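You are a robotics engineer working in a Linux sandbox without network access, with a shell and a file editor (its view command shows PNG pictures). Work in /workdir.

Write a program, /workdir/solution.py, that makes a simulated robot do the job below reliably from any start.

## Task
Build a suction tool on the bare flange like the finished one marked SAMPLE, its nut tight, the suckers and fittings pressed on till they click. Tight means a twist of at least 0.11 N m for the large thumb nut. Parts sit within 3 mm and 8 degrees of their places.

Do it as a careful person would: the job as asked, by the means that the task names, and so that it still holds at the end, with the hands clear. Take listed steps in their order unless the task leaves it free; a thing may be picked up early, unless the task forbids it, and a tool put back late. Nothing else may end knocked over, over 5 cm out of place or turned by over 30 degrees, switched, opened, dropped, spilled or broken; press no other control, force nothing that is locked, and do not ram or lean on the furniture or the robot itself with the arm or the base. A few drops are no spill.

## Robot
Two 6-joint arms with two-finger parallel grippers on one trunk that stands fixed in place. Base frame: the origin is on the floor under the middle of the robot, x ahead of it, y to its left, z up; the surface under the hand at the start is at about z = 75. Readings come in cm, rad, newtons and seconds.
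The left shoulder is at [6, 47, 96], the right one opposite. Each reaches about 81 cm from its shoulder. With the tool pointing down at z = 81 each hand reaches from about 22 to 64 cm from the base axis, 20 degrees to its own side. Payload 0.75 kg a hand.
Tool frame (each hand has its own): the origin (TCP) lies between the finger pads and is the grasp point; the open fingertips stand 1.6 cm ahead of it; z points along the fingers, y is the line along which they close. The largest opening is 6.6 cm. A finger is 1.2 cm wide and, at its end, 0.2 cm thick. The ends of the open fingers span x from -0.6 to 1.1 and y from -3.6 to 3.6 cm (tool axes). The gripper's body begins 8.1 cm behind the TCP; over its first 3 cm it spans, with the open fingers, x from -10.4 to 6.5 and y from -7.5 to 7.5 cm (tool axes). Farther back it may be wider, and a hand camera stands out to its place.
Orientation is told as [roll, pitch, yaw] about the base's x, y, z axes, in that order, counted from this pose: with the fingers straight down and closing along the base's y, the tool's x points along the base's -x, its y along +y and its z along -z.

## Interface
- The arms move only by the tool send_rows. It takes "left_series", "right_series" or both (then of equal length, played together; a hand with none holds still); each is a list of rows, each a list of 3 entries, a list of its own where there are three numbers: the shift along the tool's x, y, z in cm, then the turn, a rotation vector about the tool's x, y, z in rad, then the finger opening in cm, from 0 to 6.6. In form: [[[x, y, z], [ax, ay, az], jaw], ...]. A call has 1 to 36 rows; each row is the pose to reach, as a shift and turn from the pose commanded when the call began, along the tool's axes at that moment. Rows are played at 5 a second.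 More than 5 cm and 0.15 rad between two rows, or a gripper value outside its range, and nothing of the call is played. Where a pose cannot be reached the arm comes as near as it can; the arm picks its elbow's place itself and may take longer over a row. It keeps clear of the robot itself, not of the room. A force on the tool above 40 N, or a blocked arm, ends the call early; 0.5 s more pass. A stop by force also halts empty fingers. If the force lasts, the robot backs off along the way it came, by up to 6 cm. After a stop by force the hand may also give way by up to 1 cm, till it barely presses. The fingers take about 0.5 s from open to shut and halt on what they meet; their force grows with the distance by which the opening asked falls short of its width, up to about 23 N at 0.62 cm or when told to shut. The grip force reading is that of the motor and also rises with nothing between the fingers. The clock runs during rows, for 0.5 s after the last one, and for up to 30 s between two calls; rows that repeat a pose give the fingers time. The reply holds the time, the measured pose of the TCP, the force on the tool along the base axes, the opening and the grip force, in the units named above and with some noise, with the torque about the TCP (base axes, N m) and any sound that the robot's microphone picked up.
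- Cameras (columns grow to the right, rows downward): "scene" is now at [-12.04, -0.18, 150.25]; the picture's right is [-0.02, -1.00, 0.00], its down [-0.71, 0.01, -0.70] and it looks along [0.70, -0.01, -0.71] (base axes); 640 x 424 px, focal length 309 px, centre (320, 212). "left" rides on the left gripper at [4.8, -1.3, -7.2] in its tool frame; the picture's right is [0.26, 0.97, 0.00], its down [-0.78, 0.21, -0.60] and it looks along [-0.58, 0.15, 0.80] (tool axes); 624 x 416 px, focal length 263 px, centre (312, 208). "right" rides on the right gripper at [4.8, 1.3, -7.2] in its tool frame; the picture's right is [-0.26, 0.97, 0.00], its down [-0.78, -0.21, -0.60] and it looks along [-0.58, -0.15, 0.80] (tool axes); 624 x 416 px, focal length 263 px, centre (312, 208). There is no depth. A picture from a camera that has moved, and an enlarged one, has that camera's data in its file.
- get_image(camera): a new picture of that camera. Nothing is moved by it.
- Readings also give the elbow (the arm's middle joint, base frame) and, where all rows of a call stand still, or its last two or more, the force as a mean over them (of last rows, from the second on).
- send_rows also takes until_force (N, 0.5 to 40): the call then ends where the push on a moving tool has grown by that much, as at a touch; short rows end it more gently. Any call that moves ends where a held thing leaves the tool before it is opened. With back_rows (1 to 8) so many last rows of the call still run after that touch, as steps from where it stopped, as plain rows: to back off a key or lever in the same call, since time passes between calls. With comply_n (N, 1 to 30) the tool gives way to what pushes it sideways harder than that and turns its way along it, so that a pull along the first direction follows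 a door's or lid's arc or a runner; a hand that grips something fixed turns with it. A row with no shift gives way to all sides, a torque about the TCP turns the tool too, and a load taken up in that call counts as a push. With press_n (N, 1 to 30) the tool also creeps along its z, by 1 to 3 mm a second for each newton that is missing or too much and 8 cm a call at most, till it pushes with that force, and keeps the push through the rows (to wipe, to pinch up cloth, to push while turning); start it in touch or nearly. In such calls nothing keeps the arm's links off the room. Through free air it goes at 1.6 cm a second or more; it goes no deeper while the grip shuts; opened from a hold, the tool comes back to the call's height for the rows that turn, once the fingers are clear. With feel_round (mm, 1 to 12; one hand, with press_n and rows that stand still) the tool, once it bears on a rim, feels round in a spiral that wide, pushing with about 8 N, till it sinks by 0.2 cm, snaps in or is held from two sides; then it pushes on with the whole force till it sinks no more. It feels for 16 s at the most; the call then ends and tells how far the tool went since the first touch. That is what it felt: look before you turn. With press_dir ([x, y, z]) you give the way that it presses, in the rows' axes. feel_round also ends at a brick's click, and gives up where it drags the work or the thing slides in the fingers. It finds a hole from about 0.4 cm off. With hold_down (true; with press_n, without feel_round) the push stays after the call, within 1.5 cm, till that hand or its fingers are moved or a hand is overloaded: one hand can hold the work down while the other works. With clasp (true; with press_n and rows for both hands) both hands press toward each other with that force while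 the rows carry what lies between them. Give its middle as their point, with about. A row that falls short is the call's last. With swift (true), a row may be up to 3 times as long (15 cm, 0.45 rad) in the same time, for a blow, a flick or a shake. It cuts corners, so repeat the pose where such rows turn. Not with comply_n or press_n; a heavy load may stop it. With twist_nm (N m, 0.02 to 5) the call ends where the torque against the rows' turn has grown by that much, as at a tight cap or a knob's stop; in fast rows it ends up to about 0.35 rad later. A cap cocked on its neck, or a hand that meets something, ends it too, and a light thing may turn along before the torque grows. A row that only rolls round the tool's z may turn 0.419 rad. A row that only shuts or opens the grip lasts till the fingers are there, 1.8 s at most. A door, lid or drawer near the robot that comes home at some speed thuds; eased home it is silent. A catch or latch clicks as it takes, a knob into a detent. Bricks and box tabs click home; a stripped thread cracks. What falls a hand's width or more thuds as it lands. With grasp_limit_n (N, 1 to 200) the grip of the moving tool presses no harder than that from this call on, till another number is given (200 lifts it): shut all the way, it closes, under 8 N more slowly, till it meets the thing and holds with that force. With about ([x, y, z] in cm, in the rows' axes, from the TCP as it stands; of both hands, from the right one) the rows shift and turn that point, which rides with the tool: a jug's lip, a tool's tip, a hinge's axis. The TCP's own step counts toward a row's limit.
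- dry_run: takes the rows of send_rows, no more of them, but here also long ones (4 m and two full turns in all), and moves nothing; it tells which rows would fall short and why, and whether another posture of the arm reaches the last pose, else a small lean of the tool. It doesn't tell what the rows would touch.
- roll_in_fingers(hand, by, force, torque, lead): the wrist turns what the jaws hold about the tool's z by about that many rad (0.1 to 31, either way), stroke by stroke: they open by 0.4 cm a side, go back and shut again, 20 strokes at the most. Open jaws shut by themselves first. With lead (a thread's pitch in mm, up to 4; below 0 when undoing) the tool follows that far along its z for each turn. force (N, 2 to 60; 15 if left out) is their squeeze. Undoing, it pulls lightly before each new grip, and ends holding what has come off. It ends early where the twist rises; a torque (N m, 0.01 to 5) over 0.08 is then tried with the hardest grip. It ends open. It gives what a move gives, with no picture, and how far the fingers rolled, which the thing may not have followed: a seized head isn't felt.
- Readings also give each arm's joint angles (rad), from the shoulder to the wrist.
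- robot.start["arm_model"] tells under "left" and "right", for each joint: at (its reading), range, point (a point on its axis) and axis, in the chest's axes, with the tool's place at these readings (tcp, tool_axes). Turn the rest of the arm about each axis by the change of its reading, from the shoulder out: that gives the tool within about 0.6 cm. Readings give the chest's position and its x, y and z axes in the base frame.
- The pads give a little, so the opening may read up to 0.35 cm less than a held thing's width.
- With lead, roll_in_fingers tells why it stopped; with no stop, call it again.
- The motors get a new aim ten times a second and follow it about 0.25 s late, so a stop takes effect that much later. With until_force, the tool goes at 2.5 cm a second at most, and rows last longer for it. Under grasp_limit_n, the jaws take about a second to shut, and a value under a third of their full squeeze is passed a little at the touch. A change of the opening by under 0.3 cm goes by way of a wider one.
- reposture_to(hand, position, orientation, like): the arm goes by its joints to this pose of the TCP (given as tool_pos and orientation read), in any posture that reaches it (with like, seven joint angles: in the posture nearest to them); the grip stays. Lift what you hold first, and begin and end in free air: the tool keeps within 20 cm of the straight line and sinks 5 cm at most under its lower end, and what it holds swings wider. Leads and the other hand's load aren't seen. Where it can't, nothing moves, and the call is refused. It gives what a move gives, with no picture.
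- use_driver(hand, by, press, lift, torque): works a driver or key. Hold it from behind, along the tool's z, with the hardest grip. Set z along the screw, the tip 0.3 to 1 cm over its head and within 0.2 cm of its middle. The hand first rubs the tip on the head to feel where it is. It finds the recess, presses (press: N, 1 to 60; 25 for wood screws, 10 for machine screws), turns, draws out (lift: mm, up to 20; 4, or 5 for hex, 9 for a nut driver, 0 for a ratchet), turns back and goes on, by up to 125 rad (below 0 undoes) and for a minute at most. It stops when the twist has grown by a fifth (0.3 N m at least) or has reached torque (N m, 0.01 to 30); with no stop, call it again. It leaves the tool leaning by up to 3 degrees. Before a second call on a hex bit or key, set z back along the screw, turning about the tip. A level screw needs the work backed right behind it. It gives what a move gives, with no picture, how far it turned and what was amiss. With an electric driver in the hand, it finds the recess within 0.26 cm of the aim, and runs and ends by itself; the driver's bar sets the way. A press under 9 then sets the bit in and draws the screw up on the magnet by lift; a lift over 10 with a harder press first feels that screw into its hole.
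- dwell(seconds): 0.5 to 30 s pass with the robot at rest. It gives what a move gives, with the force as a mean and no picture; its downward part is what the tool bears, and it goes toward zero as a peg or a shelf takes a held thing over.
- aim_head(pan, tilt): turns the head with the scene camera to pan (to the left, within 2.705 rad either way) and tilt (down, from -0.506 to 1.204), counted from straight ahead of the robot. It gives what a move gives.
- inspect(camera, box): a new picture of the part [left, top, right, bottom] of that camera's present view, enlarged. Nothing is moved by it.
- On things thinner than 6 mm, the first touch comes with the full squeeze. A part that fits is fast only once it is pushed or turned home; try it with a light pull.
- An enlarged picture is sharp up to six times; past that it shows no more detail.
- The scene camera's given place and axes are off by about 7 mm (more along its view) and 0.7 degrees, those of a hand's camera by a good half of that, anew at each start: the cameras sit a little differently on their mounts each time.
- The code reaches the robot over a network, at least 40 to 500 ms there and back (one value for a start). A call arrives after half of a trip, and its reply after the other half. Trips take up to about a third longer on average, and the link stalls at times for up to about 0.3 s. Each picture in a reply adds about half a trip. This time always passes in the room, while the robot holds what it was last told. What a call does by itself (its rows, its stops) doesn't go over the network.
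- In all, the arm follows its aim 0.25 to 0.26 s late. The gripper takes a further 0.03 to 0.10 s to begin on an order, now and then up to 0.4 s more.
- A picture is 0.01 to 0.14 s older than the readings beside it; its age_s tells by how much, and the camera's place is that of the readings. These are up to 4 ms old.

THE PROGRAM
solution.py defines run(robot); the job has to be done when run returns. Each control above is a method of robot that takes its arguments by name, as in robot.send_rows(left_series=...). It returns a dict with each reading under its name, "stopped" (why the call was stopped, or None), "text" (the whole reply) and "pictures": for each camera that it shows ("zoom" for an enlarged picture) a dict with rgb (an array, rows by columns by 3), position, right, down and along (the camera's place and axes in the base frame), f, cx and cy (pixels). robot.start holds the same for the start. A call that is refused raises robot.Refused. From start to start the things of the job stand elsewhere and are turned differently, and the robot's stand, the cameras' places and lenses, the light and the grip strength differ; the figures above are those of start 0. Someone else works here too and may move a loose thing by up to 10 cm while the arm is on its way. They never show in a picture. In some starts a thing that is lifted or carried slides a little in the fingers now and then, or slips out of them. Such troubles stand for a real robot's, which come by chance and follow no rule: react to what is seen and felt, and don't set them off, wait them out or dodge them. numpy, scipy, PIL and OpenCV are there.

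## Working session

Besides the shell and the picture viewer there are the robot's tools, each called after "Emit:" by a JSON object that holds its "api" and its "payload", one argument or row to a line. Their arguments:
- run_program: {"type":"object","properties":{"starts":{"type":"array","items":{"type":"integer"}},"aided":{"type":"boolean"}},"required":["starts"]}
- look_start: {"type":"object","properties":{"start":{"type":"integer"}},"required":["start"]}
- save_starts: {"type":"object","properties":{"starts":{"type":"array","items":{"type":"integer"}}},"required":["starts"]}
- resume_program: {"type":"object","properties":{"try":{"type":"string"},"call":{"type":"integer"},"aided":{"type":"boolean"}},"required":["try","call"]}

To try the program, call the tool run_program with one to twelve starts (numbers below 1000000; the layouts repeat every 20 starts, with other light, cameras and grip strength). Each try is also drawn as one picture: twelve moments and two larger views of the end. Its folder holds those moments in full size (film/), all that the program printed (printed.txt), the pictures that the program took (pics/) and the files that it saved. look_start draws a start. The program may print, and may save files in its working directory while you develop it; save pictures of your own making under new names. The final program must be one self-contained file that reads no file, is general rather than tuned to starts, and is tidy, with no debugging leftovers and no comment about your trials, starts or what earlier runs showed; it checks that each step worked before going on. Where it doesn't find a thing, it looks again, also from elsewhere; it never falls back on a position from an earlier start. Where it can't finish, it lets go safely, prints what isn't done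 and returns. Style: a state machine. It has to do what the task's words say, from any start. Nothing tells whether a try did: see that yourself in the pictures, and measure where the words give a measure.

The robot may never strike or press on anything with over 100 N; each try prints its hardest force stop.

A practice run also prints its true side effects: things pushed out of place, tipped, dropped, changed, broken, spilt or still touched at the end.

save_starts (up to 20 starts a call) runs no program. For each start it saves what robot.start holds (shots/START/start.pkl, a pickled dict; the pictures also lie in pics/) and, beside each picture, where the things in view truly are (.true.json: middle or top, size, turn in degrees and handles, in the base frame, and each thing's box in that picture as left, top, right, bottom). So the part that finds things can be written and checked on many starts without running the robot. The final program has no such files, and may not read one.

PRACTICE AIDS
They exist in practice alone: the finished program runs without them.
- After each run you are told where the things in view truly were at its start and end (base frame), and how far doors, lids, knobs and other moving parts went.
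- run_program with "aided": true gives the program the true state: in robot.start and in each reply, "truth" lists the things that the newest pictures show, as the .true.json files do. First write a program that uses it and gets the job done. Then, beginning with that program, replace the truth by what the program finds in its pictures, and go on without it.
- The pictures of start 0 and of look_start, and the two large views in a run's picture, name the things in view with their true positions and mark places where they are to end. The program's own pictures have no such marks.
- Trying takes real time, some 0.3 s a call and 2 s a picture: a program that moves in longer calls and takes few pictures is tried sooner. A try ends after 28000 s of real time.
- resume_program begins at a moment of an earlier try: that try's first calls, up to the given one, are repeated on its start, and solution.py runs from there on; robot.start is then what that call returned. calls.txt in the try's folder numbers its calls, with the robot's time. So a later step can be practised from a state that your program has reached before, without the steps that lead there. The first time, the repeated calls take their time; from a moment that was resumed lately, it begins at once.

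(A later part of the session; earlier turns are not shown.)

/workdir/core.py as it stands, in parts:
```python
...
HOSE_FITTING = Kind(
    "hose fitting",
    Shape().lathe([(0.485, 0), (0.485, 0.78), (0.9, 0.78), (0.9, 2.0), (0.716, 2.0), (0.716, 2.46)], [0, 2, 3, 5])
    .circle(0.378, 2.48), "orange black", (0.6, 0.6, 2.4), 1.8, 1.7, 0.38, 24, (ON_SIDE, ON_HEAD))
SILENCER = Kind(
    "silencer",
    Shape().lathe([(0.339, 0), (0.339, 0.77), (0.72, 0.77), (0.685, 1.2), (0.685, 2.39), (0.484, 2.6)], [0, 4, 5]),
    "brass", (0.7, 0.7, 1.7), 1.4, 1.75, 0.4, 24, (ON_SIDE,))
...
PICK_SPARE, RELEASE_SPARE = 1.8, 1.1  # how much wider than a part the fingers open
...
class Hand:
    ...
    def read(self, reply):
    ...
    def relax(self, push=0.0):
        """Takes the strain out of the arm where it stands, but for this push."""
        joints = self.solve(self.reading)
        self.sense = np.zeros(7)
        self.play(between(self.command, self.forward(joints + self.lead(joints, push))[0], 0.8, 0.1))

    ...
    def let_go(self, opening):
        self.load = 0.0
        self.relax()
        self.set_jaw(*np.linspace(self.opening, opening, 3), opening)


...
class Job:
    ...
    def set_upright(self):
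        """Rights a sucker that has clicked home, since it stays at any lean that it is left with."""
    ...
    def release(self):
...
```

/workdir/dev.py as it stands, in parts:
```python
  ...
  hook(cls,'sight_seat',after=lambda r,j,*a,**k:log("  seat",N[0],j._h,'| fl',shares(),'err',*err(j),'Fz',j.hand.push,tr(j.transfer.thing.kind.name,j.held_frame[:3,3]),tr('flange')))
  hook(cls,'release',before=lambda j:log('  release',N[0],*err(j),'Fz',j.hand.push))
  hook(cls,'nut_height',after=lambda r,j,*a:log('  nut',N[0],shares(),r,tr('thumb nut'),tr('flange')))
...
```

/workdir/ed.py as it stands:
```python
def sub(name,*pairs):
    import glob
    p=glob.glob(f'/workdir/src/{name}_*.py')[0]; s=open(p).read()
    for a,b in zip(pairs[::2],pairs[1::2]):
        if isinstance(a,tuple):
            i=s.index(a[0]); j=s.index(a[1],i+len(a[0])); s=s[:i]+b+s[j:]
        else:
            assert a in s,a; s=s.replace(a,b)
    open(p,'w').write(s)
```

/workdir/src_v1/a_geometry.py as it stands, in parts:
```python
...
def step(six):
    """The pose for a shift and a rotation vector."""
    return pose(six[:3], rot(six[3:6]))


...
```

```bash
cd /workdir; cat > t44.py <<'E'
import glob,collections
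C=collections.Counter(); T=collections.Counter()
for d in sorted(glob.glob('runs/0[12]*')+glob.glob('runs/03[0-3]*')):
    try: L=open(d+'/dev.txt').read().split('\n')
    except: continue
    cur=''
    for l in L:
        if l.startswith('== SEAT'): cur=next((k for k in ('sucker','hose','silencer') if k in l.split('cost')[0]),'other')
        if l.startswith('== PRESS'): T[cur]+=1
        if l.startswith('== '): st=l.split()[1]
        if "'pop" in l or " pop" in l: C[cur,st]+=1
print(T);print(C)
E
python3 t44.py; grep -h "release" runs/033_start6[0-3]/dev.txt | head -40
```

```text
Counter({'other': 228, 'sucker': 224, 'hose': 64, 'silencer': 64, '': 3})
Counter({('silencer', 'PRESS'): 6, ('hose', 'PRESS'): 5, ('sucker', 'SURVEY'): 2, ('hose', 'SEAT'): 1})
  release 53 [ 0.03 -0.05 -0.08] [-0.2 -0.1 -0.3] Fz 9.6
  release 70 [ 0.11  0.23 -0.03] [-0.2 -0.3 -0.1] Fz -0.8
  release 99 [ 0.02 -0.1  -0.04] [-0.4 -0.1 -0.2] Fz 4.9
  release 146 [ 0.11 -0.09 -0.09] [-0.6  1.2  0.6] Fz -0.3
  release 172 [0.07 0.03 0.05] [ 0.  -0.4 -0.2] Fz 3.7
  release 206 [ 0.02 -0.02  0.01] [-0.1 -0.4 -0.1] Fz 2.1
  release 243 [ 0.11 -0.   -0.02] [ 0.9 -0.3 -0.1] Fz 1.7
  release 270 [ 0.01  0.03 -0.08] [-0.7 -1.  -0.3] Fz 1.8
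  release 441 [ 0.03  0.03 -0.07] [-0.  -0.4 -0.1] Fz 1.0
  release 471 [ 0.06 -0.06 -0.19] [0.  0.6 0.7] Fz 3.5
  release 507 [-0.01 -0.    0.04] [-0.   0.1 -0.3] Fz 1.0
  release 543 [ 0.08 -0.03 -0.12] [ 0.8 -0.6  0.2] Fz 2.4
  release 49 [ 0.22 -0.15 -0.02] [-0.   0.3  0.1] Fz 3.0
  release 76 [-0.04 -0.01  0.03] [-0.2  0.2 -0.6] Fz 9.9
  release 103 [-0.02 -0.07 -0.  ] [ 0.7 -0.9  0.1] Fz 5.2
  release 138 [-0.02 -0.06 -0.05] [0.9 1.  1. ] Fz 0.4
  release 163 [ 0.07  0.   -0.03] [-0.4  0.1  0. ] Fz 1.8
  release 202 [ 0.12 -0.01  0.02] [ 1.2  0.3 -0.4] Fz 1.3
  release 220 [-0.06 -0.18 -0.11] [-0.2  0.1  0.1] Fz 7.9
  release 267 [0.01 0.03 0.03] [ 1.2 -1.9  0.6] Fz 1.6
  release 296 [ 0.1  -0.01 -0.09] [-2.3 -0.1  0. ] Fz 1.3
  release 479 [-0.11  0.06 -0.09] [ 2.  -1.  -0.4] Fz 3.8
  release 514 [-0.01  0.07 -0.09] [ 0.1 -0.   0.3] Fz 2.5
  release 551 [ 0.03  0.03 -0.07] [-0.1  0.2 -0.5] Fz 3.1
  release 589 [ 0.06 -0.01 -0.13] [-0.3  0.2  0. ] Fz 2.8
  release 48 [0.08 0.   0.03] [ 0.1  0.  -0.1] Fz 13.5
  release 66 [ 0.14  0.08 -0.  ] [-0.4 -0.3  0.1] Fz 0.3
  release 95 [ 0.05  0.05 -0.03] [ 0.6  0.9 -0.5] Fz -0.7
  release 126 [-0.07  0.1   0.03] [-0.3 -0.3  1.2] Fz 2.2
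  release 139 [-1.41  0.23  7.26] [ 1.1  0.  -0.1] Fz -1.9
  release 197 [ 0.07 -0.    0.02] [-1.4  0.1  0.1] Fz 4.6
  release 231 [0.   0.01 0.  ] [-0.4 -1.5 -0.1] Fz 1.8
  release 246 [  1.42 -10.23   4.26] [ 0.1  0.3 16.3] Fz -1.7
  release 61 [ 0.13 -0.14  0.03] [-0.4  0.5  0. ] Fz 3.5
  release 90 [-0.1  -0.03 -0.06] [ 0.6 -0.3  0.9] Fz 3.6
  release 137 [-0.07 -0.01 -0.02] [ 0.8 -0.1  0.5] Fz 0.1
  release 154 [-0.17 -0.03 -0.09] [-0.5  0.3 -0.3] Fz 3.5
  release 187 [ 0.01  0.   -0.01] [ 2.1 -1.  -1.5] Fz 5.8
  release 228 [0.03 0.01 0.1 ] [ 0.   0.5 -0.3] Fz 1.4
  release 265 [0.   0.02 0.03] [ 0.   0.3 -0. ] Fz 1.3
```

```bash
cd /workdir; sed -n 225,341p src/b_shapes.py
```

```text
        leans = np.pi / 24 * (np.arange(6) if self.turns == 1 else np.arange(-24, 24) if self.round else np.arange(-3, 5))
        alongs, grasps = (0, 2, -2, 4, -4) if self.turns == 2 else [0], []
        for lean in leans:
            height, depth = (self.grip, self.depth) if abs(lean) < 1.6 else (0.75 * self.grip, 0.35)
            pad = FINGERTIP - depth * np.array([0.08, 0, 1])
            grasps += [tool_at(np.array([along, 0, height]), tool_axes(heading, lean), pad)
                       for heading in headings for along in alongs]
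        return np.array(grasps)


ON_EDGE, ON_SIDE, ON_HEAD = (np.pi / 2, 0, 0), (0, np.pi / 2, 0), (0, np.pi, 0)
TIPPING = (0.85, 0, 0)  # a cross arm that is let go like this settles flat
ARM_THICKNESS = 1.0
EDGE_GRASPS = np.array([  # for a cross arm that has fallen over
    pose(axes=rot(ON_EDGE).T)
    @ tool_at([along, -ARM_THICKNESS / 2, 0.8], rot([-cant, 0, 0]) @ tool_axes(heading, lean), FINGERTIP - 0.4 * UP)
    for heading in (0, np.pi) for lean in np.pi / 18 * np.arange(-3, 4) for cant in (0, 0.35)
    for along in (1.6, -1.6, 3.4, -3.4)])
FLANGE = Kind("flange", flange_shape(), "grey", (5.2, 4.6, 1.5), 0.8, 6.85, 0.5, 1, weight=4.3)
HOSE_FITTING = Kind(
    "hose fitting",
    Shape().lathe([(0.485, 0), (0.485, 0.78), (0.9, 0.78), (0.9, 2.0), (0.716, 2.0), (0.716, 2.46)], [0, 2, 3, 5])
    .circle(0.378, 2.48), "orange black", (0.6, 0.6, 2.4), 1.8, 1.7, 0.38, 24, (ON_SIDE, ON_HEAD))
SILENCER = Kind(
    "silencer",
    Shape().lathe([(0.339, 0), (0.339, 0.77), (0.72, 0.77), (0.685, 1.2), (0.685, 2.39), (0.484, 2.6)], [0, 4, 5]),
    "brass", (0.7, 0.7, 1.7), 1.4, 1.75, 0.4, 24, (ON_SIDE,))
COLLAR = Kind(
    "red collar", Shape().lathe([(1.5, 0.02), (1.5, 2.38)], [0, 1]).circle(1.088, 2.4).circle(1.088, 0),
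    "red", (1.4, 1.4, 1.3), 3.0, 1.2, 0.4, 24, (ON_SIDE,))
BLACK_ARM = Kind(
    "black cross arm", cross_arm_shape((0.82, 0.57), 2.4),
    "black", (6.8, 1.3, 0.6), 2.6, 0.55, 0.3, 2, ((2.03, 0, 0), ON_EDGE))
WHITE_ARM = Kind(
    "white cross arm", cross_arm_shape((0.57, 0.82), 1.4),
    "grey", (6.8, 1.3, 0.9), 2.6, 0.55, 0.3, 2, ((2.31, 0, 0), ON_EDGE))
NUT = Kind(
    "thumb nut",
    Shape().lathe([(0.72, 0.01), (0.72, 0.4), (1.19, 0.4), (1.19, 1.38)], [0, 3]).circle(0.45, 1.4).circle(0.45, 0),
    "grey", (1.1, 1.1, 1.3), 2.45, 0.9, 0.55, 24, (ON_HEAD, ON_SIDE))
SUCKER = Kind(
    "sucker", Shape().lathe([(0.85, 0), (0.85, 0.9), (1.2, 1.2), (0.85, 1.5), (1.35, 2.1)], [0, 2, 4]),
    "blue", (1.2, 1.2, 1.5), 2.45, 1.5, 0.9, 24, ((0, 1.29, 0), ON_HEAD))
FLANGE_WITH_NUT = replace(FLANGE, width=NUT.width, weight=5.5)


@dataclass(eq=False)
class Step:
    name: str
    kind: Kind
    seat: np.ndarray        # in the flange's frame
    gates: tuple            # the heights over the seat at which the part has to find a hole or a pin
    clicks: bool = False
    carrier: "Step" = None  # the part that bears the seat, where the flange itself doesn't

    def is_seated(self, frame):
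        """Whether a part with this pose in the flange's frame sits at the seat."""
        miss = inv(self.seat) @ frame
        square = tilt(miss) < 0.1 and (self.kind.round or abs(np.sin(spin(miss))) < 0.1)
        return square and norm(miss[:2, 3]) < 0.4 and miss[2, 3] < 0.28


BLACK_ON = Step("black cross arm on the post", BLACK_ARM, pose([0, 0, 3.9]), (3.76, 1.96))
WHITE_ON = Step("white cross arm on the post", WHITE_ARM, pose([0, 0, 4.9], rot(UP * np.pi / 2)), (2.76, 0.96))
NUT_ON = Step("thumb nut on the stud", NUT, pose([0, 0, 6.8]), (0.86,))
STEPS = [
    Step("hose fitting in AIR IN", HOSE_FITTING, pose([*AIR_IN, 0.72]), (0.78,), True),
    Step("silencer in VENT", SILENCER, pose([*VENT, 0.72]), (0.78,), True),
    Step("red collar on the post", COLLAR, pose([0, 0, 1.5]), (4.36,)),
    BLACK_ON,
    WHITE_ON,
    NUT_ON,
    Step("first sucker on the black arm", SUCKER, pose([PIN_SPAN, 0, 6.3]), (0.8,), True, BLACK_ON),
    Step("second sucker on the black arm", SUCKER, pose([-PIN_SPAN, 0, 6.3]), (0.8,), True, BLACK_ON),
    Step("first sucker on the white arm", SUCKER, pose([0, PIN_SPAN, 6.3]), (0.8,), True, WHITE_ON),
    Step("second sucker on the white arm", SUCKER, pose([0, -PIN_SPAN, 6.3]), (0.8,), True, WHITE_ON),
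]
NUT_HOME = pose([0, 0, 5.95])
PITCH = 0.125


def assembly(steps, tight=True):
    """The flange with the parts of these steps on it."""
    shape = Shape().add(FLANGE.shape, pose())
    for step in steps:
        shape.add(step.kind.shape, NUT_HOME if tight and step is NUT_ON else step.seat)
    return shape


SAMPLE = Shape().prism(rectangle(6.6, 6.0), 0, 3.4).add(assembly(STEPS), pose(3.4 * UP))
SAMPLE_LABEL = np.array([0, -6.0, 1.7])


@dataclass(eq=False)
class Thing:
    kind: Kind
    shape: Shape
    frame: np.ndarray
    doubtful: bool = False  # whether it needs a closer look before it is picked

    @property
    def position(self):
        return self.frame[:3, 3]

    @property
    def middle(self):
        return apply(self.frame, self.kind.middle)

    @property
    def corners(self):
        return apply(self.frame, self.shape.corners)

    @property
    def upright(self):
        return tilt(self.frame) < 0.5
```

```bash
cd /workdir; cp -r src src_v5; cat > e1.py <<'E'
from ed import sub
sub('e', '''    def let_go(self, opening):
        self.load = 0.0
        self.relax()
''','''    def let_go(self, opening, push=0.0):
        """Opens the fingers. A push keeps them from drawing a fitting out of its catch as they do."""
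        self.load = 0.0
        self.relax(push)
''')
sub('g', '''            self.set_upright()
        self.release()
''','''            self.set_upright()
        self.release(push=4 if step.kind in (HOSE_FITTING, SILENCER) else 0)
''', '''    def release(self):
''','''    def release(self, push=0.0):
''','''self.hand.let_go(self.transfer.width + RELEASE_SPARE)
''','''self.hand.let_go(self.transfer.width + RELEASE_SPARE, push)
''')
E
python3 e1.py; ./build.sh; cat solution.py; cat build.sh
```

```text
import sys,os; os.environ['OMP_NUM_THREADS']='1'; os.environ['OPENBLAS_NUM_THREADS']='1'; sys.path.insert(0,'/workdir')
from dev import run
#!/bin/bash
cd /workdir; cat src/*.py > core.py
```

Emit:
{"api": "run_program", "payload": {
  "starts": [62,72,73,74,75,76,77,78],
  "aided": true
}}

```text
start 62: the program ran to its end; ended at 228 s after 117 calls; force stops 0; side effects: st fitting is still touched; picture: runs/035_start62/film.png
truly, at the start (base frame, cm): bare tool flange middle [43.0, 8.6, 78.9], turned -88.0 degrees; red collar middle [29.9, 10.0, 76.2], turned -12.0 degrees; black cross arm middle [36.7, 26.5, 76.6], turned 178.0 degrees; white cross arm middle [34.4, -2.4, 76.1], turned -82.0 degrees; large thumb nut middle [28.5, -6.6, 75.7], turned 151.0 degrees; black hose fitting middle [44.5, -1.3, 76.2], turned 12.0 degrees; brass silencer middle [34.5, 11.7, 76.3], turned -170.0 degrees; blue sucker middle [24.7, 15.2, 76.1], turned -80.0 degrees; blue sucker middle [32.5, 16.1, 76.1], turned 3.0 degrees; blue sucker middle [37.1, -15.2, 76.1], turned -98.0 degrees; blue sucker middle [32.7, -23.5, 76.1], turned 67.0 degrees; small wooden holder middle [44.5, -12.0, 75.5], turned -90.0 degrees; short test block middle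 [55.0, -20.0, 78.7], turned -93.0 degrees; middle test block middle [63.0, -18.5, 79.5], turned -88.0 degrees; power switch middle [64.2, -28.2, 79.8], turned to 20.0 degrees (shut 0.0, open 20.0); down button middle [63.8, -32.7, 79.8], slid to -0.0 (shut 0.0, open 0.3)
truly, at the end (base frame, cm): bare tool flange middle [35.6, 0.6, 78.9], turned -90.0 degrees; red collar middle [29.9, 10.0, 76.2], turned -12.0 degrees; black cross arm middle [36.7, 26.5, 76.6], turned 178.0 degrees; large thumb nut middle [28.5, -6.6, 75.7], turned 151.0 degrees; black hose fitting middle [32.6, 4.2, 77.2], turned -17.0 degrees; brass silencer middle [34.5, 11.7, 76.3], turned -170.0 degrees; blue sucker middle [24.7, 15.2, 76.1], turned -80.0 degrees; blue sucker middle [32.5, 16.1, 76.1], turned 3.0 degrees; blue sucker middle [37.1, -15.2, 76.1], turned -98.0 degrees; blue sucker middle [32.7, -23.5, 76.1], turned 67.0 degrees; small wooden holder middle [44.5, -12.0, 75.5], turned -90.0 degrees; short test block middle [55.0, -20.0, 78.7], turned -93.0 degrees; middle test block middle [63.0, -18.5, 79.5], turned -88.0 degrees; parts scale tare button middle [74.4, -0.5, 76.9], slid to -0.0 (shut 0.0, open 0.2)
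truly, parts that move: power switch turns from 0 (shut) to 20 (open) degrees: 20 at the start, 20 to 20 on the way, 20 at the end; down button slides from 0 (shut) to 3 (open) mm: -0 at the start, -0 to -0 on the way, -0 at the end; speed dial turns from 0 (shut) to 70 (open) degrees: 70 at the start, 70 to 70 on the way, 70 at the end; probe button slides from 0 (shut) to 3 (open) mm: -0 at the start, -0 to -0 on the way, -0 at the end; parts scale tare button slides from 0 (shut) to 2 (open) mm: -0 at the start, -0 to -0 on the way, -0 at the end
CRASH elease(push=4 if step.kind in (HOSE_FITTING, SILENCER) else 0)
    ~~~~~~~~~~~~^^^^^^^^^^^^^^^^^^^^^^^^^^^^^^^^^^^^^^^^^^^^^^^^^^^^^^^^
  File "/workdir/dev.py", line 52, in g
    if before: before(*a,**k)
               ~~~~~~^^^^^^^^
TypeError: <lambda>() got an unexpected keyword argument 'push'

start 72: the program ran to its end; ended at 127 s after 75 calls; force stops 0; side effects: st fitting is still touched; picture: runs/035_start72/film.png
truly, at the start (base frame, cm): bare tool flange middle [44.2, 2.7, 78.9], turned -8.0 degrees; red collar middle [27.1, 11.2, 76.2], turned 173.0 degrees; black cross arm middle [48.6, 19.3, 76.6], turned 85.0 degrees; white cross arm middle [32.3, -26.1, 76.1], turned 98.0 degrees; large thumb nut middle [27.9, -1.8, 75.7], turned -49.0 degrees; black hose fitting middle [34.0, -4.7, 76.2], turned -118.0 degrees; brass silencer middle [38.6, -11.0, 76.3], turned 174.0 degrees; blue sucker middle [36.4, 20.7, 76.1], turned 28.0 degrees; blue sucker middle [26.7, 6.1, 76.1], turned -99.0 degrees; blue sucker middle [37.4, -16.0, 76.1], turned -85.0 degrees; blue sucker middle [30.5, -14.6, 76.1], turned 14.0 degrees; small wooden holder middle [44.5, -17.0, 75.5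], turned -90.0 degrees; short test block middle [55.0, -25.0, 78.7], turned -93.0 degrees; middle test block middle [63.0, -23.5, 79.5], turned -88.0 degrees
truly, at the end (base frame, cm): bare tool flange middle [36.5, 2.1, 78.9], turned -7.0 degrees; red collar middle [27.1, 11.2, 76.2], turned 173.0 degrees; black cross arm middle [48.6, 19.3, 76.6], turned 85.0 degrees; white cross arm middle [32.3, -26.1, 76.1], turned 98.0 degrees; large thumb nut middle [27.9, -1.8, 75.7], turned -49.0 degrees; black hose fitting middle [32.5, -0.4, 77.1], turned -139.0 degrees; brass silencer middle [38.6, -11.0, 76.3], turned 174.0 degrees; blue sucker middle [36.4, 20.7, 76.1], turned 28.0 degrees; blue sucker middle [26.7, 6.1, 76.1], turned -99.0 degrees; blue sucker middle [37.4, -16.0, 76.1], turned -85.0 degrees; blue sucker middle [30.5, -14.6, 76.1], turned 14.0 degrees; small wooden holder middle [44.5, -17.0, 75.5], turned -90.0 degrees; short test block middle [55.0, -25.0, 78.7], turned -93.0 degrees; middle test block middle [63.0, -23.5, 79.5], turned -88.0 degrees; parts scale tare button middle [74.4, -5.5, 76.9], slid to -0.0 (shut 0.0, open 0.2)
truly, parts that move: down button slides from 0 (shut) to 3 (open) mm: -0 at the start, -0 to -0 on the way, -0 at the end; probe button slides from 0 (shut) to 3 (open) mm: -0 at the start, -0 to -0 on the way, -0 at the end; speed dial turns from 0 (shut) to 70 (open) degrees: 70 at the start, 70 to 70 on the way, 70 at the end; parts scale tare button slides from 0 (shut) to 2 (open) mm: -0 at the start, -0 to -0 on the way, -0 at the end
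CRASH elease(push=4 if step.kind in (HOSE_FITTING, SILENCER) else 0)
    ~~~~~~~~~~~~^^^^^^^^^^^^^^^^^^^^^^^^^^^^^^^^^^^^^^^^^^^^^^^^^^^^^^^^
  File "/workdir/dev.py", line 52, in g
    if before: before(*a,**k)
               ~~~~~~^^^^^^^^
TypeError: <lambda>() got an unexpected keyword argument 'push'

start 73: the program ran to its end; ended at 164 s after 96 calls; force stops 0; side effects: st fitting is still touched; picture: runs/035_start73/film.png
truly, at the start (base frame, cm): bare tool flange middle [48.7, -8.2, 78.9], turned -119.0 degrees; red collar middle [37.1, -2.4, 76.2], turned 107.0 degrees; black cross arm middle [46.5, 16.7, 76.6], turned 53.0 degrees; white cross arm middle [32.1, -22.9, 76.1], turned -103.0 degrees; large thumb nut middle [41.8, 5.8, 75.7], turned 29.0 degrees; black hose fitting middle [29.9, -6.6, 76.2], turned -154.0 degrees; brass silencer middle [46.8, -39.9, 76.3], turned 108.0 degrees; blue sucker middle [28.7, 3.8, 76.1], turned -151.0 degrees; blue sucker middle [30.7, -1.5, 76.1], turned -92.0 degrees; blue sucker middle [38.6, -8.0, 76.1], turned 165.0 degrees; blue sucker middle [42.5, -31.7, 76.1], turned 124.0 degrees; small wooden holder middle [49.5, -27.0, 75.5], turned -90.0 degrees; short test block middle [60.0, -35.0, 78.7], turned -93.0 degrees; middle test block middle [68.0, -33.5, 79.5], turned -88.0 degrees; power switch middle [69.2, -43.2, 79.8], turned to 20.0 degrees (shut 0.0, open 20.0); down button middle [68.7, -47.7, 79.8], slid to -0.0 (shut 0.0, open 0.3)
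truly, at the end (base frame, cm): bare tool flange middle [33.8, 14.1, 78.9], turned -121.0 degrees; red collar middle [37.1, -2.4, 76.2], turned 107.0 degrees; black cross arm middle [46.5, 16.7, 76.6], turned 53.0 degrees; white cross arm middle [32.1, -22.9, 76.1], turned -103.0 degrees; large thumb nut middle [41.8, 5.8, 75.7], turned 29.0 degrees; black hose fitting middle [33.1, 18.8, 77.1], turned -125.0 degrees; blue sucker middle [28.7, 3.8, 76.1], turned -151.0 degrees; blue sucker middle [30.7, -1.5, 76.1], turned -92.0 degrees; blue sucker middle [38.6, -8.0, 76.1], turned 165.0 degrees; blue sucker middle [42.5, -31.7, 76.1], turned 124.0 degrees; small wooden holder middle [49.5, -27.0, 75.5], turned -90.0 degrees; short test block middle [60.0, -35.0, 78.7], turned -93.0 degrees
truly, parts that move: power switch turns from 0 (shut) to 20 (open) degrees: 20 at the start, 20 to 20 on the way, 20 at the end; down button slides from 0 (shut) to 3 (open) mm: -0 at the start, -0 to -0 on the way, -0 at the end; parts scale tare button slides from 0 (shut) to 2 (open) mm: -0 at the start, -0 to -0 on the way, -0 at the end
CRASH elease(push=4 if step.kind in (HOSE_FITTING, SILENCER) else 0)
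    ~~~~~~~~~~~~^^^^^^^^^^^^^^^^^^^^^^^^^^^^^^^^^^^^^^^^^^^^^^^^^^^^^^^^
  File "/workdir/dev.py", line 52, in g
    if before: before(*a,**k)
               ~~~~~~^^^^^^^^
TypeError: <lambda>() got an unexpected keyword argument 'push'

start 74: the program ran to its end; ended at 204 s after 107 calls; force stops 0; side effects: st fitting is still touched; picture: runs/035_start74/film.png
truly, at the start (base frame, cm): bare tool flange middle [34.8, 15.4, 78.9], turned -102.0 degrees; red collar middle [51.3, 22.7, 76.2], turned 164.0 degrees; black cross arm middle [33.7, 33.6, 76.6], turned -102.0 degrees; white cross arm middle [48.9, 2.6, 76.1], turned -172.0 degrees; large thumb nut middle [33.4, -8.1, 75.7], turned -82.0 degrees; black hose fitting middle [43.8, -4.8, 76.2], turned -15.0 degrees; brass silencer middle [45.5, -16.0, 76.3], turned 124.0 degrees; blue sucker middle [50.8, 31.5, 76.1], turned -9.0 degrees; blue sucker middle [45.8, 14.2, 76.1], turned -74.0 degrees; blue sucker middle [44.2, 8.5, 76.1], turned -155.0 degrees; blue sucker middle [35.1, 4.9, 76.1], turned -157.0 degrees; small wooden holder middle [49.5, -7.0, 75.5], turned -90.0 degrees; short test block middle [60.0, -15.0, 78.7], turned -93.0 degrees; middle test block middle [68.0, -13.5, 79.5], turned -88.0 degrees; power switch middle [69.2, -23.2, 79.8], turned to 20.0 degrees (shut 0.0, open 20.0)
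truly, at the end (base frame, cm): bare tool flange middle [33.2, 1.5, 78.9], turned -101.0 degrees; red collar middle [51.3, 22.7, 76.2], turned 164.0 degrees; black cross arm middle [33.7, 33.6, 76.6], turned -102.0 degrees; white cross arm middle [48.9, 2.6, 76.1], turned -172.0 degrees; large thumb nut middle [33.4, -8.1, 75.7], turned -82.0 degrees; black hose fitting middle [31.0, 5.6, 77.1], turned -27.0 degrees; blue sucker middle [50.8, 31.5, 76.1], turned -9.0 degrees; blue sucker middle [45.8, 14.2, 76.1], turned -74.0 degrees; blue sucker middle [44.2, 8.5, 76.1], turned -155.0 degrees; blue sucker middle [39.9, -10.9, 76.1], turned -127.0 degrees; small wooden holder middle [49.5, -7.0, 75.5], turned -90.0 degrees; short test block middle [60.0, -15.0, 78.7], turned -93.0 degrees; middle test block middle [68.0, -13.5, 79.5], turned -88.0 degrees
truly, parts that move: power switch turns from 0 (shut) to 20 (open) degrees: 20 at the start, 20 to 20 on the way, 20 at the end; parts scale tare button slides from 0 (shut) to 2 (open) mm: -0 at the start, -0 to -0 on the way, -0 at the end; up button slides from 0 (shut) to 3 (open) mm: -0 at the start, -0 to -0 on the way, -0 at the end
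CRASH elease(push=4 if step.kind in (HOSE_FITTING, SILENCER) else 0)
    ~~~~~~~~~~~~^^^^^^^^^^^^^^^^^^^^^^^^^^^^^^^^^^^^^^^^^^^^^^^^^^^^^^^^
  File "/workdir/dev.py", line 52, in g
    if before: before(*a,**k)
               ~~~~~~^^^^^^^^
TypeError: <lambda>() got an unexpected keyword argument 'push'

start 75: the program ran to its end; ended at 223 s after 109 calls; force stops 0; side effects: st fitting is still touched; picture: runs/035_start75/film.png
truly, at the start (base frame, cm): bare tool flange middle [56.5, 3.2, 78.9], turned 159.0 degrees; red collar middle [39.9, 8.7, 76.2], turned -118.0 degrees; black cross arm middle [47.2, 20.5, 76.6], turned -49.0 degrees; white cross arm middle [42.2, -16.7, 76.1], turned 131.0 degrees; large thumb nut middle [49.9, -7.1, 75.7], turned 106.0 degrees; black hose fitting middle [34.1, 1.6, 76.2], turned -69.0 degrees; blue sucker middle [52.9, 34.7, 76.1], turned -171.0 degrees; blue sucker middle [40.5, 1.8, 76.1], turned -150.0 degrees; blue sucker middle [42.8, -5.6, 76.1], turned 131.0 degrees; blue sucker middle [55.0, -23.1, 76.1], turned 173.0 degrees; small wooden holder middle [54.5, -12.0, 75.5], turned -90.0 degrees; short test block middle [65.0, -20.0, 78.7], turned -93.0 degrees
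truly, at the end (base frame, cm): bare tool flange middle [35.7, 0.8, 78.9], turned -178.0 degrees; red collar middle [39.9, 8.7, 76.2], turned -118.0 degrees; black cross arm middle [47.2, 20.5, 76.6], turned -49.0 degrees; white cross arm middle [42.2, -16.7, 76.1], turned 131.0 degrees; large thumb nut middle [49.9, -7.1, 75.7], turned 106.0 degrees; black hose fitting middle [39.1, 4.0, 77.1], turned -128.0 degrees; brass silencer middle [44.9, 0.4, 76.3], turned -32.0 degrees; blue sucker middle [35.2, 15.3, 76.1], turned -135.0 degrees; blue sucker middle [42.8, -5.6, 76.1], turned 131.0 degrees; blue sucker middle [55.0, -23.1, 76.1], turned 173.0 degrees; small wooden holder middle [54.5, -12.0, 75.5], turned -90.0 degrees; short test block middle [65.0, -20.0, 78.7], turned -93.0 degrees; middle test block middle [73.0, -18.5, 79.5], turned -88.0 degrees; usb stick middle [61.4, -51.7, 75.4], turned -20.0 degrees
truly, parts that move: parts scale tare button slides from 0 (shut) to 2 (open) mm: -0 at the start, -0 to -0 on the way, -0 at the end; power switch turns from 0 (shut) to 20 (open) degrees: 20 at the start, 20 to 20 on the way, 20 at the end
CRASH elease(push=4 if step.kind in (HOSE_FITTING, SILENCER) else 0)
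    ~~~~~~~~~~~~^^^^^^^^^^^^^^^^^^^^^^^^^^^^^^^^^^^^^^^^^^^^^^^^^^^^^^^^
  File "/workdir/dev.py", line 52, in g
    if before: before(*a,**k)
               ~~~~~~^^^^^^^^
TypeError: <lambda>() got an unexpected keyword argument 'push'

start 76: the program ran to its end; ended at 207 s after 113 calls; force stops 0; side effects: st fitting is still touched; picture: runs/035_start76/film.png
truly, at the start (base frame, cm): bare tool flange middle [50.8, 0.7, 78.9], turned 177.0 degrees; red collar middle [46.2, 8.9, 76.2], turned 5.0 degrees; black cross arm middle [37.6, 11.8, 76.6], turned 117.0 degrees; white cross arm middle [39.0, -14.0, 76.1], turned -90.0 degrees; large thumb nut middle [34.2, -8.3, 75.7], turned 47.0 degrees; black hose fitting middle [50.8, -8.9, 76.2], turned 2.0 degrees; brass silencer middle [43.0, -7.7, 76.3], turned 157.0 degrees; blue sucker middle [62.4, -3.0, 76.1], turned 59.0 degrees; blue sucker middle [52.9, 12.5, 76.1], turned 138.0 degrees; blue sucker middle [37.6, -0.4, 76.1], turned -70.0 degrees; blue sucker middle [48.1, -13.8, 76.1], turned -103.0 degrees; small wooden holder middle [54.5, -17.0, 75.5], turned -90.0 degrees
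truly, at the end (base frame, cm): bare tool flange middle [37.5, 1.5, 78.9], turned 177.0 degrees; red collar middle [46.2, 8.9, 76.2], turned 5.0 degrees; black cross arm middle [40.1, 17.6, 76.6], turned 135.0 degrees; white cross arm middle [39.0, -14.0, 76.1], turned -90.0 degrees; large thumb nut middle [34.2, -8.3, 75.7], turned 47.0 degrees; black hose fitting middle [41.3, 4.3, 77.1], turned 0.0 degrees; blue sucker middle [62.4, -3.0, 76.1], turned 59.0 degrees; blue sucker middle [52.9, 12.5, 76.1], turned 138.0 degrees; blue sucker middle [35.0, 13.0, 76.1], turned -66.0 degrees; blue sucker middle [48.1, -13.8, 76.1], turned -103.0 degrees; small wooden holder middle [54.5, -17.0, 75.5], turned -90.0 degrees; short test block middle [65.0, -25.0, 78.7], turned -93.0 degrees; middle test block middle [73.0, -23.5, 79.5], turned -88.0 degrees; parts scale tare button middle [84.4, -5.5, 76.9], slid to -0.0 (shut 0.0, open 0.2)
truly, parts that move: parts scale tare button slides from 0 (shut) to 2 (open) mm: -0 at the start, -0 to -0 on the way, -0 at the end
CRASH elease(push=4 if step.kind in (HOSE_FITTING, SILENCER) else 0)
    ~~~~~~~~~~~~^^^^^^^^^^^^^^^^^^^^^^^^^^^^^^^^^^^^^^^^^^^^^^^^^^^^^^^^
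  File "/workdir/dev.py", line 52, in g
    if before: before(*a,**k)
               ~~~~~~^^^^^^^^
TypeError: <lambda>() got an unexpected keyword argument 'push'

start 77: the program ran to its end; ended at 122 s after 73 calls; force stops 0; side effects: st fitting is still touched; picture: runs/035_start77/film.png
truly, at the start (base frame, cm): bare tool flange middle [41.7, 0.3, 78.9], turned 27.0 degrees; red collar middle [46.2, 11.0, 76.2], turned 74.0 degrees; black cross arm middle [36.4, 24.1, 76.6], turned 62.0 degrees; white cross arm middle [34.0, -10.2, 76.1], turned -11.0 degrees; large thumb nut middle [27.4, 6.3, 75.7], turned 41.0 degrees; black hose fitting middle [24.5, -4.1, 76.2], turned 25.0 degrees; brass silencer middle [29.4, -28.1, 76.3], turned -50.0 degrees; blue sucker middle [47.4, 19.7, 76.1], turned 158.0 degrees; blue sucker middle [38.7, 14.3, 76.1], turned -1.0 degrees; blue sucker middle [24.4, -17.3, 76.1], turned -10.0 degrees; blue sucker middle [36.4, -20.4, 76.1], turned 179.0 degrees; small wooden holder middle [44.5, -17.0, 75.5], turned -90.0 degrees; short test block middle [55.0, -25.0, 78.7], turned -93.0 degrees; middle test block middle [63.0, -23.5, 79.5], turned -88.0 degrees
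truly, at the end (base frame, cm): bare tool flange middle [34.4, -0.6, 78.9], turned 27.0 degrees; red collar middle [46.2, 11.0, 76.2], turned 74.0 degrees; black cross arm middle [36.4, 24.1, 76.6], turned 62.0 degrees; white cross arm middle [34.0, -10.2, 76.1], turned -11.0 degrees; large thumb nut middle [27.4, 6.3, 75.7], turned 41.0 degrees; black hose fitting middle [32.6, -5.0, 77.1], turned -81.0 degrees; blue sucker middle [47.4, 19.7, 76.1], turned 158.0 degrees; blue sucker middle [38.7, 14.3, 76.1], turned -1.0 degrees; blue sucker middle [24.4, -17.3, 76.1], turned -10.0 degrees; blue sucker middle [36.4, -20.4, 76.1], turned 179.0 degrees; small wooden holder middle [44.5, -17.0, 75.5], turned -90.0 degrees; short test block middle [55.0, -25.0, 78.7], turned -93.0 degrees; middle test block middle [63.0, -23.5, 79.5], turned -88.0 degrees; parts scale tare button middle [74.4, -5.5, 76.9], slid to -0.0 (shut 0.0, open 0.2); tall test block middle [71.0, -25.0, 80.5], turned -82.0 degrees
truly, parts that move: down button slides from 0 (shut) to 3 (open) mm: -0 at the start, -0 to -0 on the way, -0 at the end; speed dial turns from 0 (shut) to 70 (open) degrees: 70 at the start, 70 to 70 on the way, 70 at the end; parts scale tare button slides from 0 (shut) to 2 (open) mm: -0 at the start, -0 to -0 on the way, -0 at the end
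CRASH elease(push=4 if step.kind in (HOSE_FITTING, SILENCER) else 0)
    ~~~~~~~~~~~~^^^^^^^^^^^^^^^^^^^^^^^^^^^^^^^^^^^^^^^^^^^^^^^^^^^^^^^^
  File "/workdir/dev.py", line 52, in g
    if before: before(*a,**k)
               ~~~~~~^^^^^^^^
TypeError: <lambda>() got an unexpected keyword argument 'push'

start 78: the program ran to its end; ended at 157 s after 92 calls; force stops 0; side effects: st fitting is still touched; picture: runs/035_start78/film.png
truly, at the start (base frame, cm): bare tool flange middle [45.9, -4.6, 78.9], turned 165.0 degrees; red collar middle [30.5, -2.2, 76.2], turned 147.0 degrees; black cross arm middle [33.8, 7.5, 76.6], turned 10.0 degrees; white cross arm middle [33.6, -32.9, 76.1], turned 163.0 degrees; large thumb nut middle [45.9, -13.9, 75.7], turned -160.0 degrees; black hose fitting middle [24.0, -14.4, 76.2], turned 34.0 degrees; brass silencer middle [30.6, -9.3, 76.3], turned -123.0 degrees; blue sucker middle [47.8, 11.9, 76.1], turned -71.0 degrees; blue sucker middle [44.6, 5.3, 76.1], turned 5.0 degrees; blue sucker middle [25.1, -8.9, 76.1], turned -134.0 degrees; blue sucker middle [33.8, -14.8, 76.1], turned -167.0 degrees; small wooden holder middle [44.5, -27.0, 75.5], turned -90.0 degrees; short test block middle [55.0, -35.0, 78.7], turned -93.0 degrees; middle test block middle [63.0, -33.5, 79.5], turned -88.0 degrees; power switch middle [64.2, -43.2, 79.8], turned to 20.0 degrees (shut 0.0, open 20.0)
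truly, at the end (base frame, cm): bare tool flange middle [34.4, -1.8, 78.9], turned 165.0 degrees; red collar middle [40.1, -13.1, 76.2], turned 132.0 degrees; black cross arm middle [33.8, 7.5, 76.6], turned 10.0 degrees; white cross arm middle [33.6, -32.9, 76.1], turned 163.0 degrees; large thumb nut middle [45.9, -13.9, 75.7], turned -160.0 degrees; black hose fitting middle [38.7, 0.2, 77.1], turned 49.0 degrees; blue sucker middle [47.8, 11.9, 76.1], turned -71.0 degrees; blue sucker middle [44.6, 5.3, 76.1], turned 5.0 degrees; blue sucker middle [25.1, -8.9, 76.1], turned -134.0 degrees; blue sucker middle [33.8, -14.8, 76.1], turned -167.0 degrees; small wooden holder middle [44.5, -27.0, 75.5], turned -90.0 degrees; short test block middle [55.0, -35.0, 78.7], turned -93.0 degrees; parts scale tare button middle [74.4, -15.5, 76.9], slid to -0.0 (shut 0.0, open 0.2); plastic cup middle [78.0, 8.0, 80.0], turned -90.0 degrees; middle test block middle [63.0, -33.5, 79.5], turned -88.0 degrees
truly, parts that move: power switch turns from 0 (shut) to 20 (open) degrees: 20 at the start, 20 to 20 on the way, 20 at the end; down button slides from 0 (shut) to 3 (open) mm: -0 at the start, -0 to -0 on the way, -0 at the end; parts scale tare button slides from 0 (shut) to 2 (open) mm: -0 at the start, -0 to -0 on the way, -0 at the end
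CRASH elease(push=4 if step.kind in (HOSE_FITTING, SILENCER) else 0)
    ~~~~~~~~~~~~^^^^^^^^^^^^^^^^^^^^^^^^^^^^^^^^^^^^^^^^^^^^^^^^^^^^^^^^
  File "/workdir/dev.py", line 52, in g
    if before: before(*a,**k)
               ~~~~~~^^^^^^^^
TypeError: <lambda>() got an unexpected keyword argument 'push'
```

```bash
cd /workdir; sed -i "s/hook(cls,'release',before=lambda j:log/hook(cls,'release',before=lambda j,*a,**k:log/" dev.py; grep -n "'release'" dev.py; rm -rf runs/035_*/pics; df -h . | tail -1
```

```text
87:  hook(cls,'release',before=lambda j,*a,**k:log('  release',N[0],*err(j),'Fz',j.hand.push))
/dev/vda        252G  9.3G   72G  12% /
```

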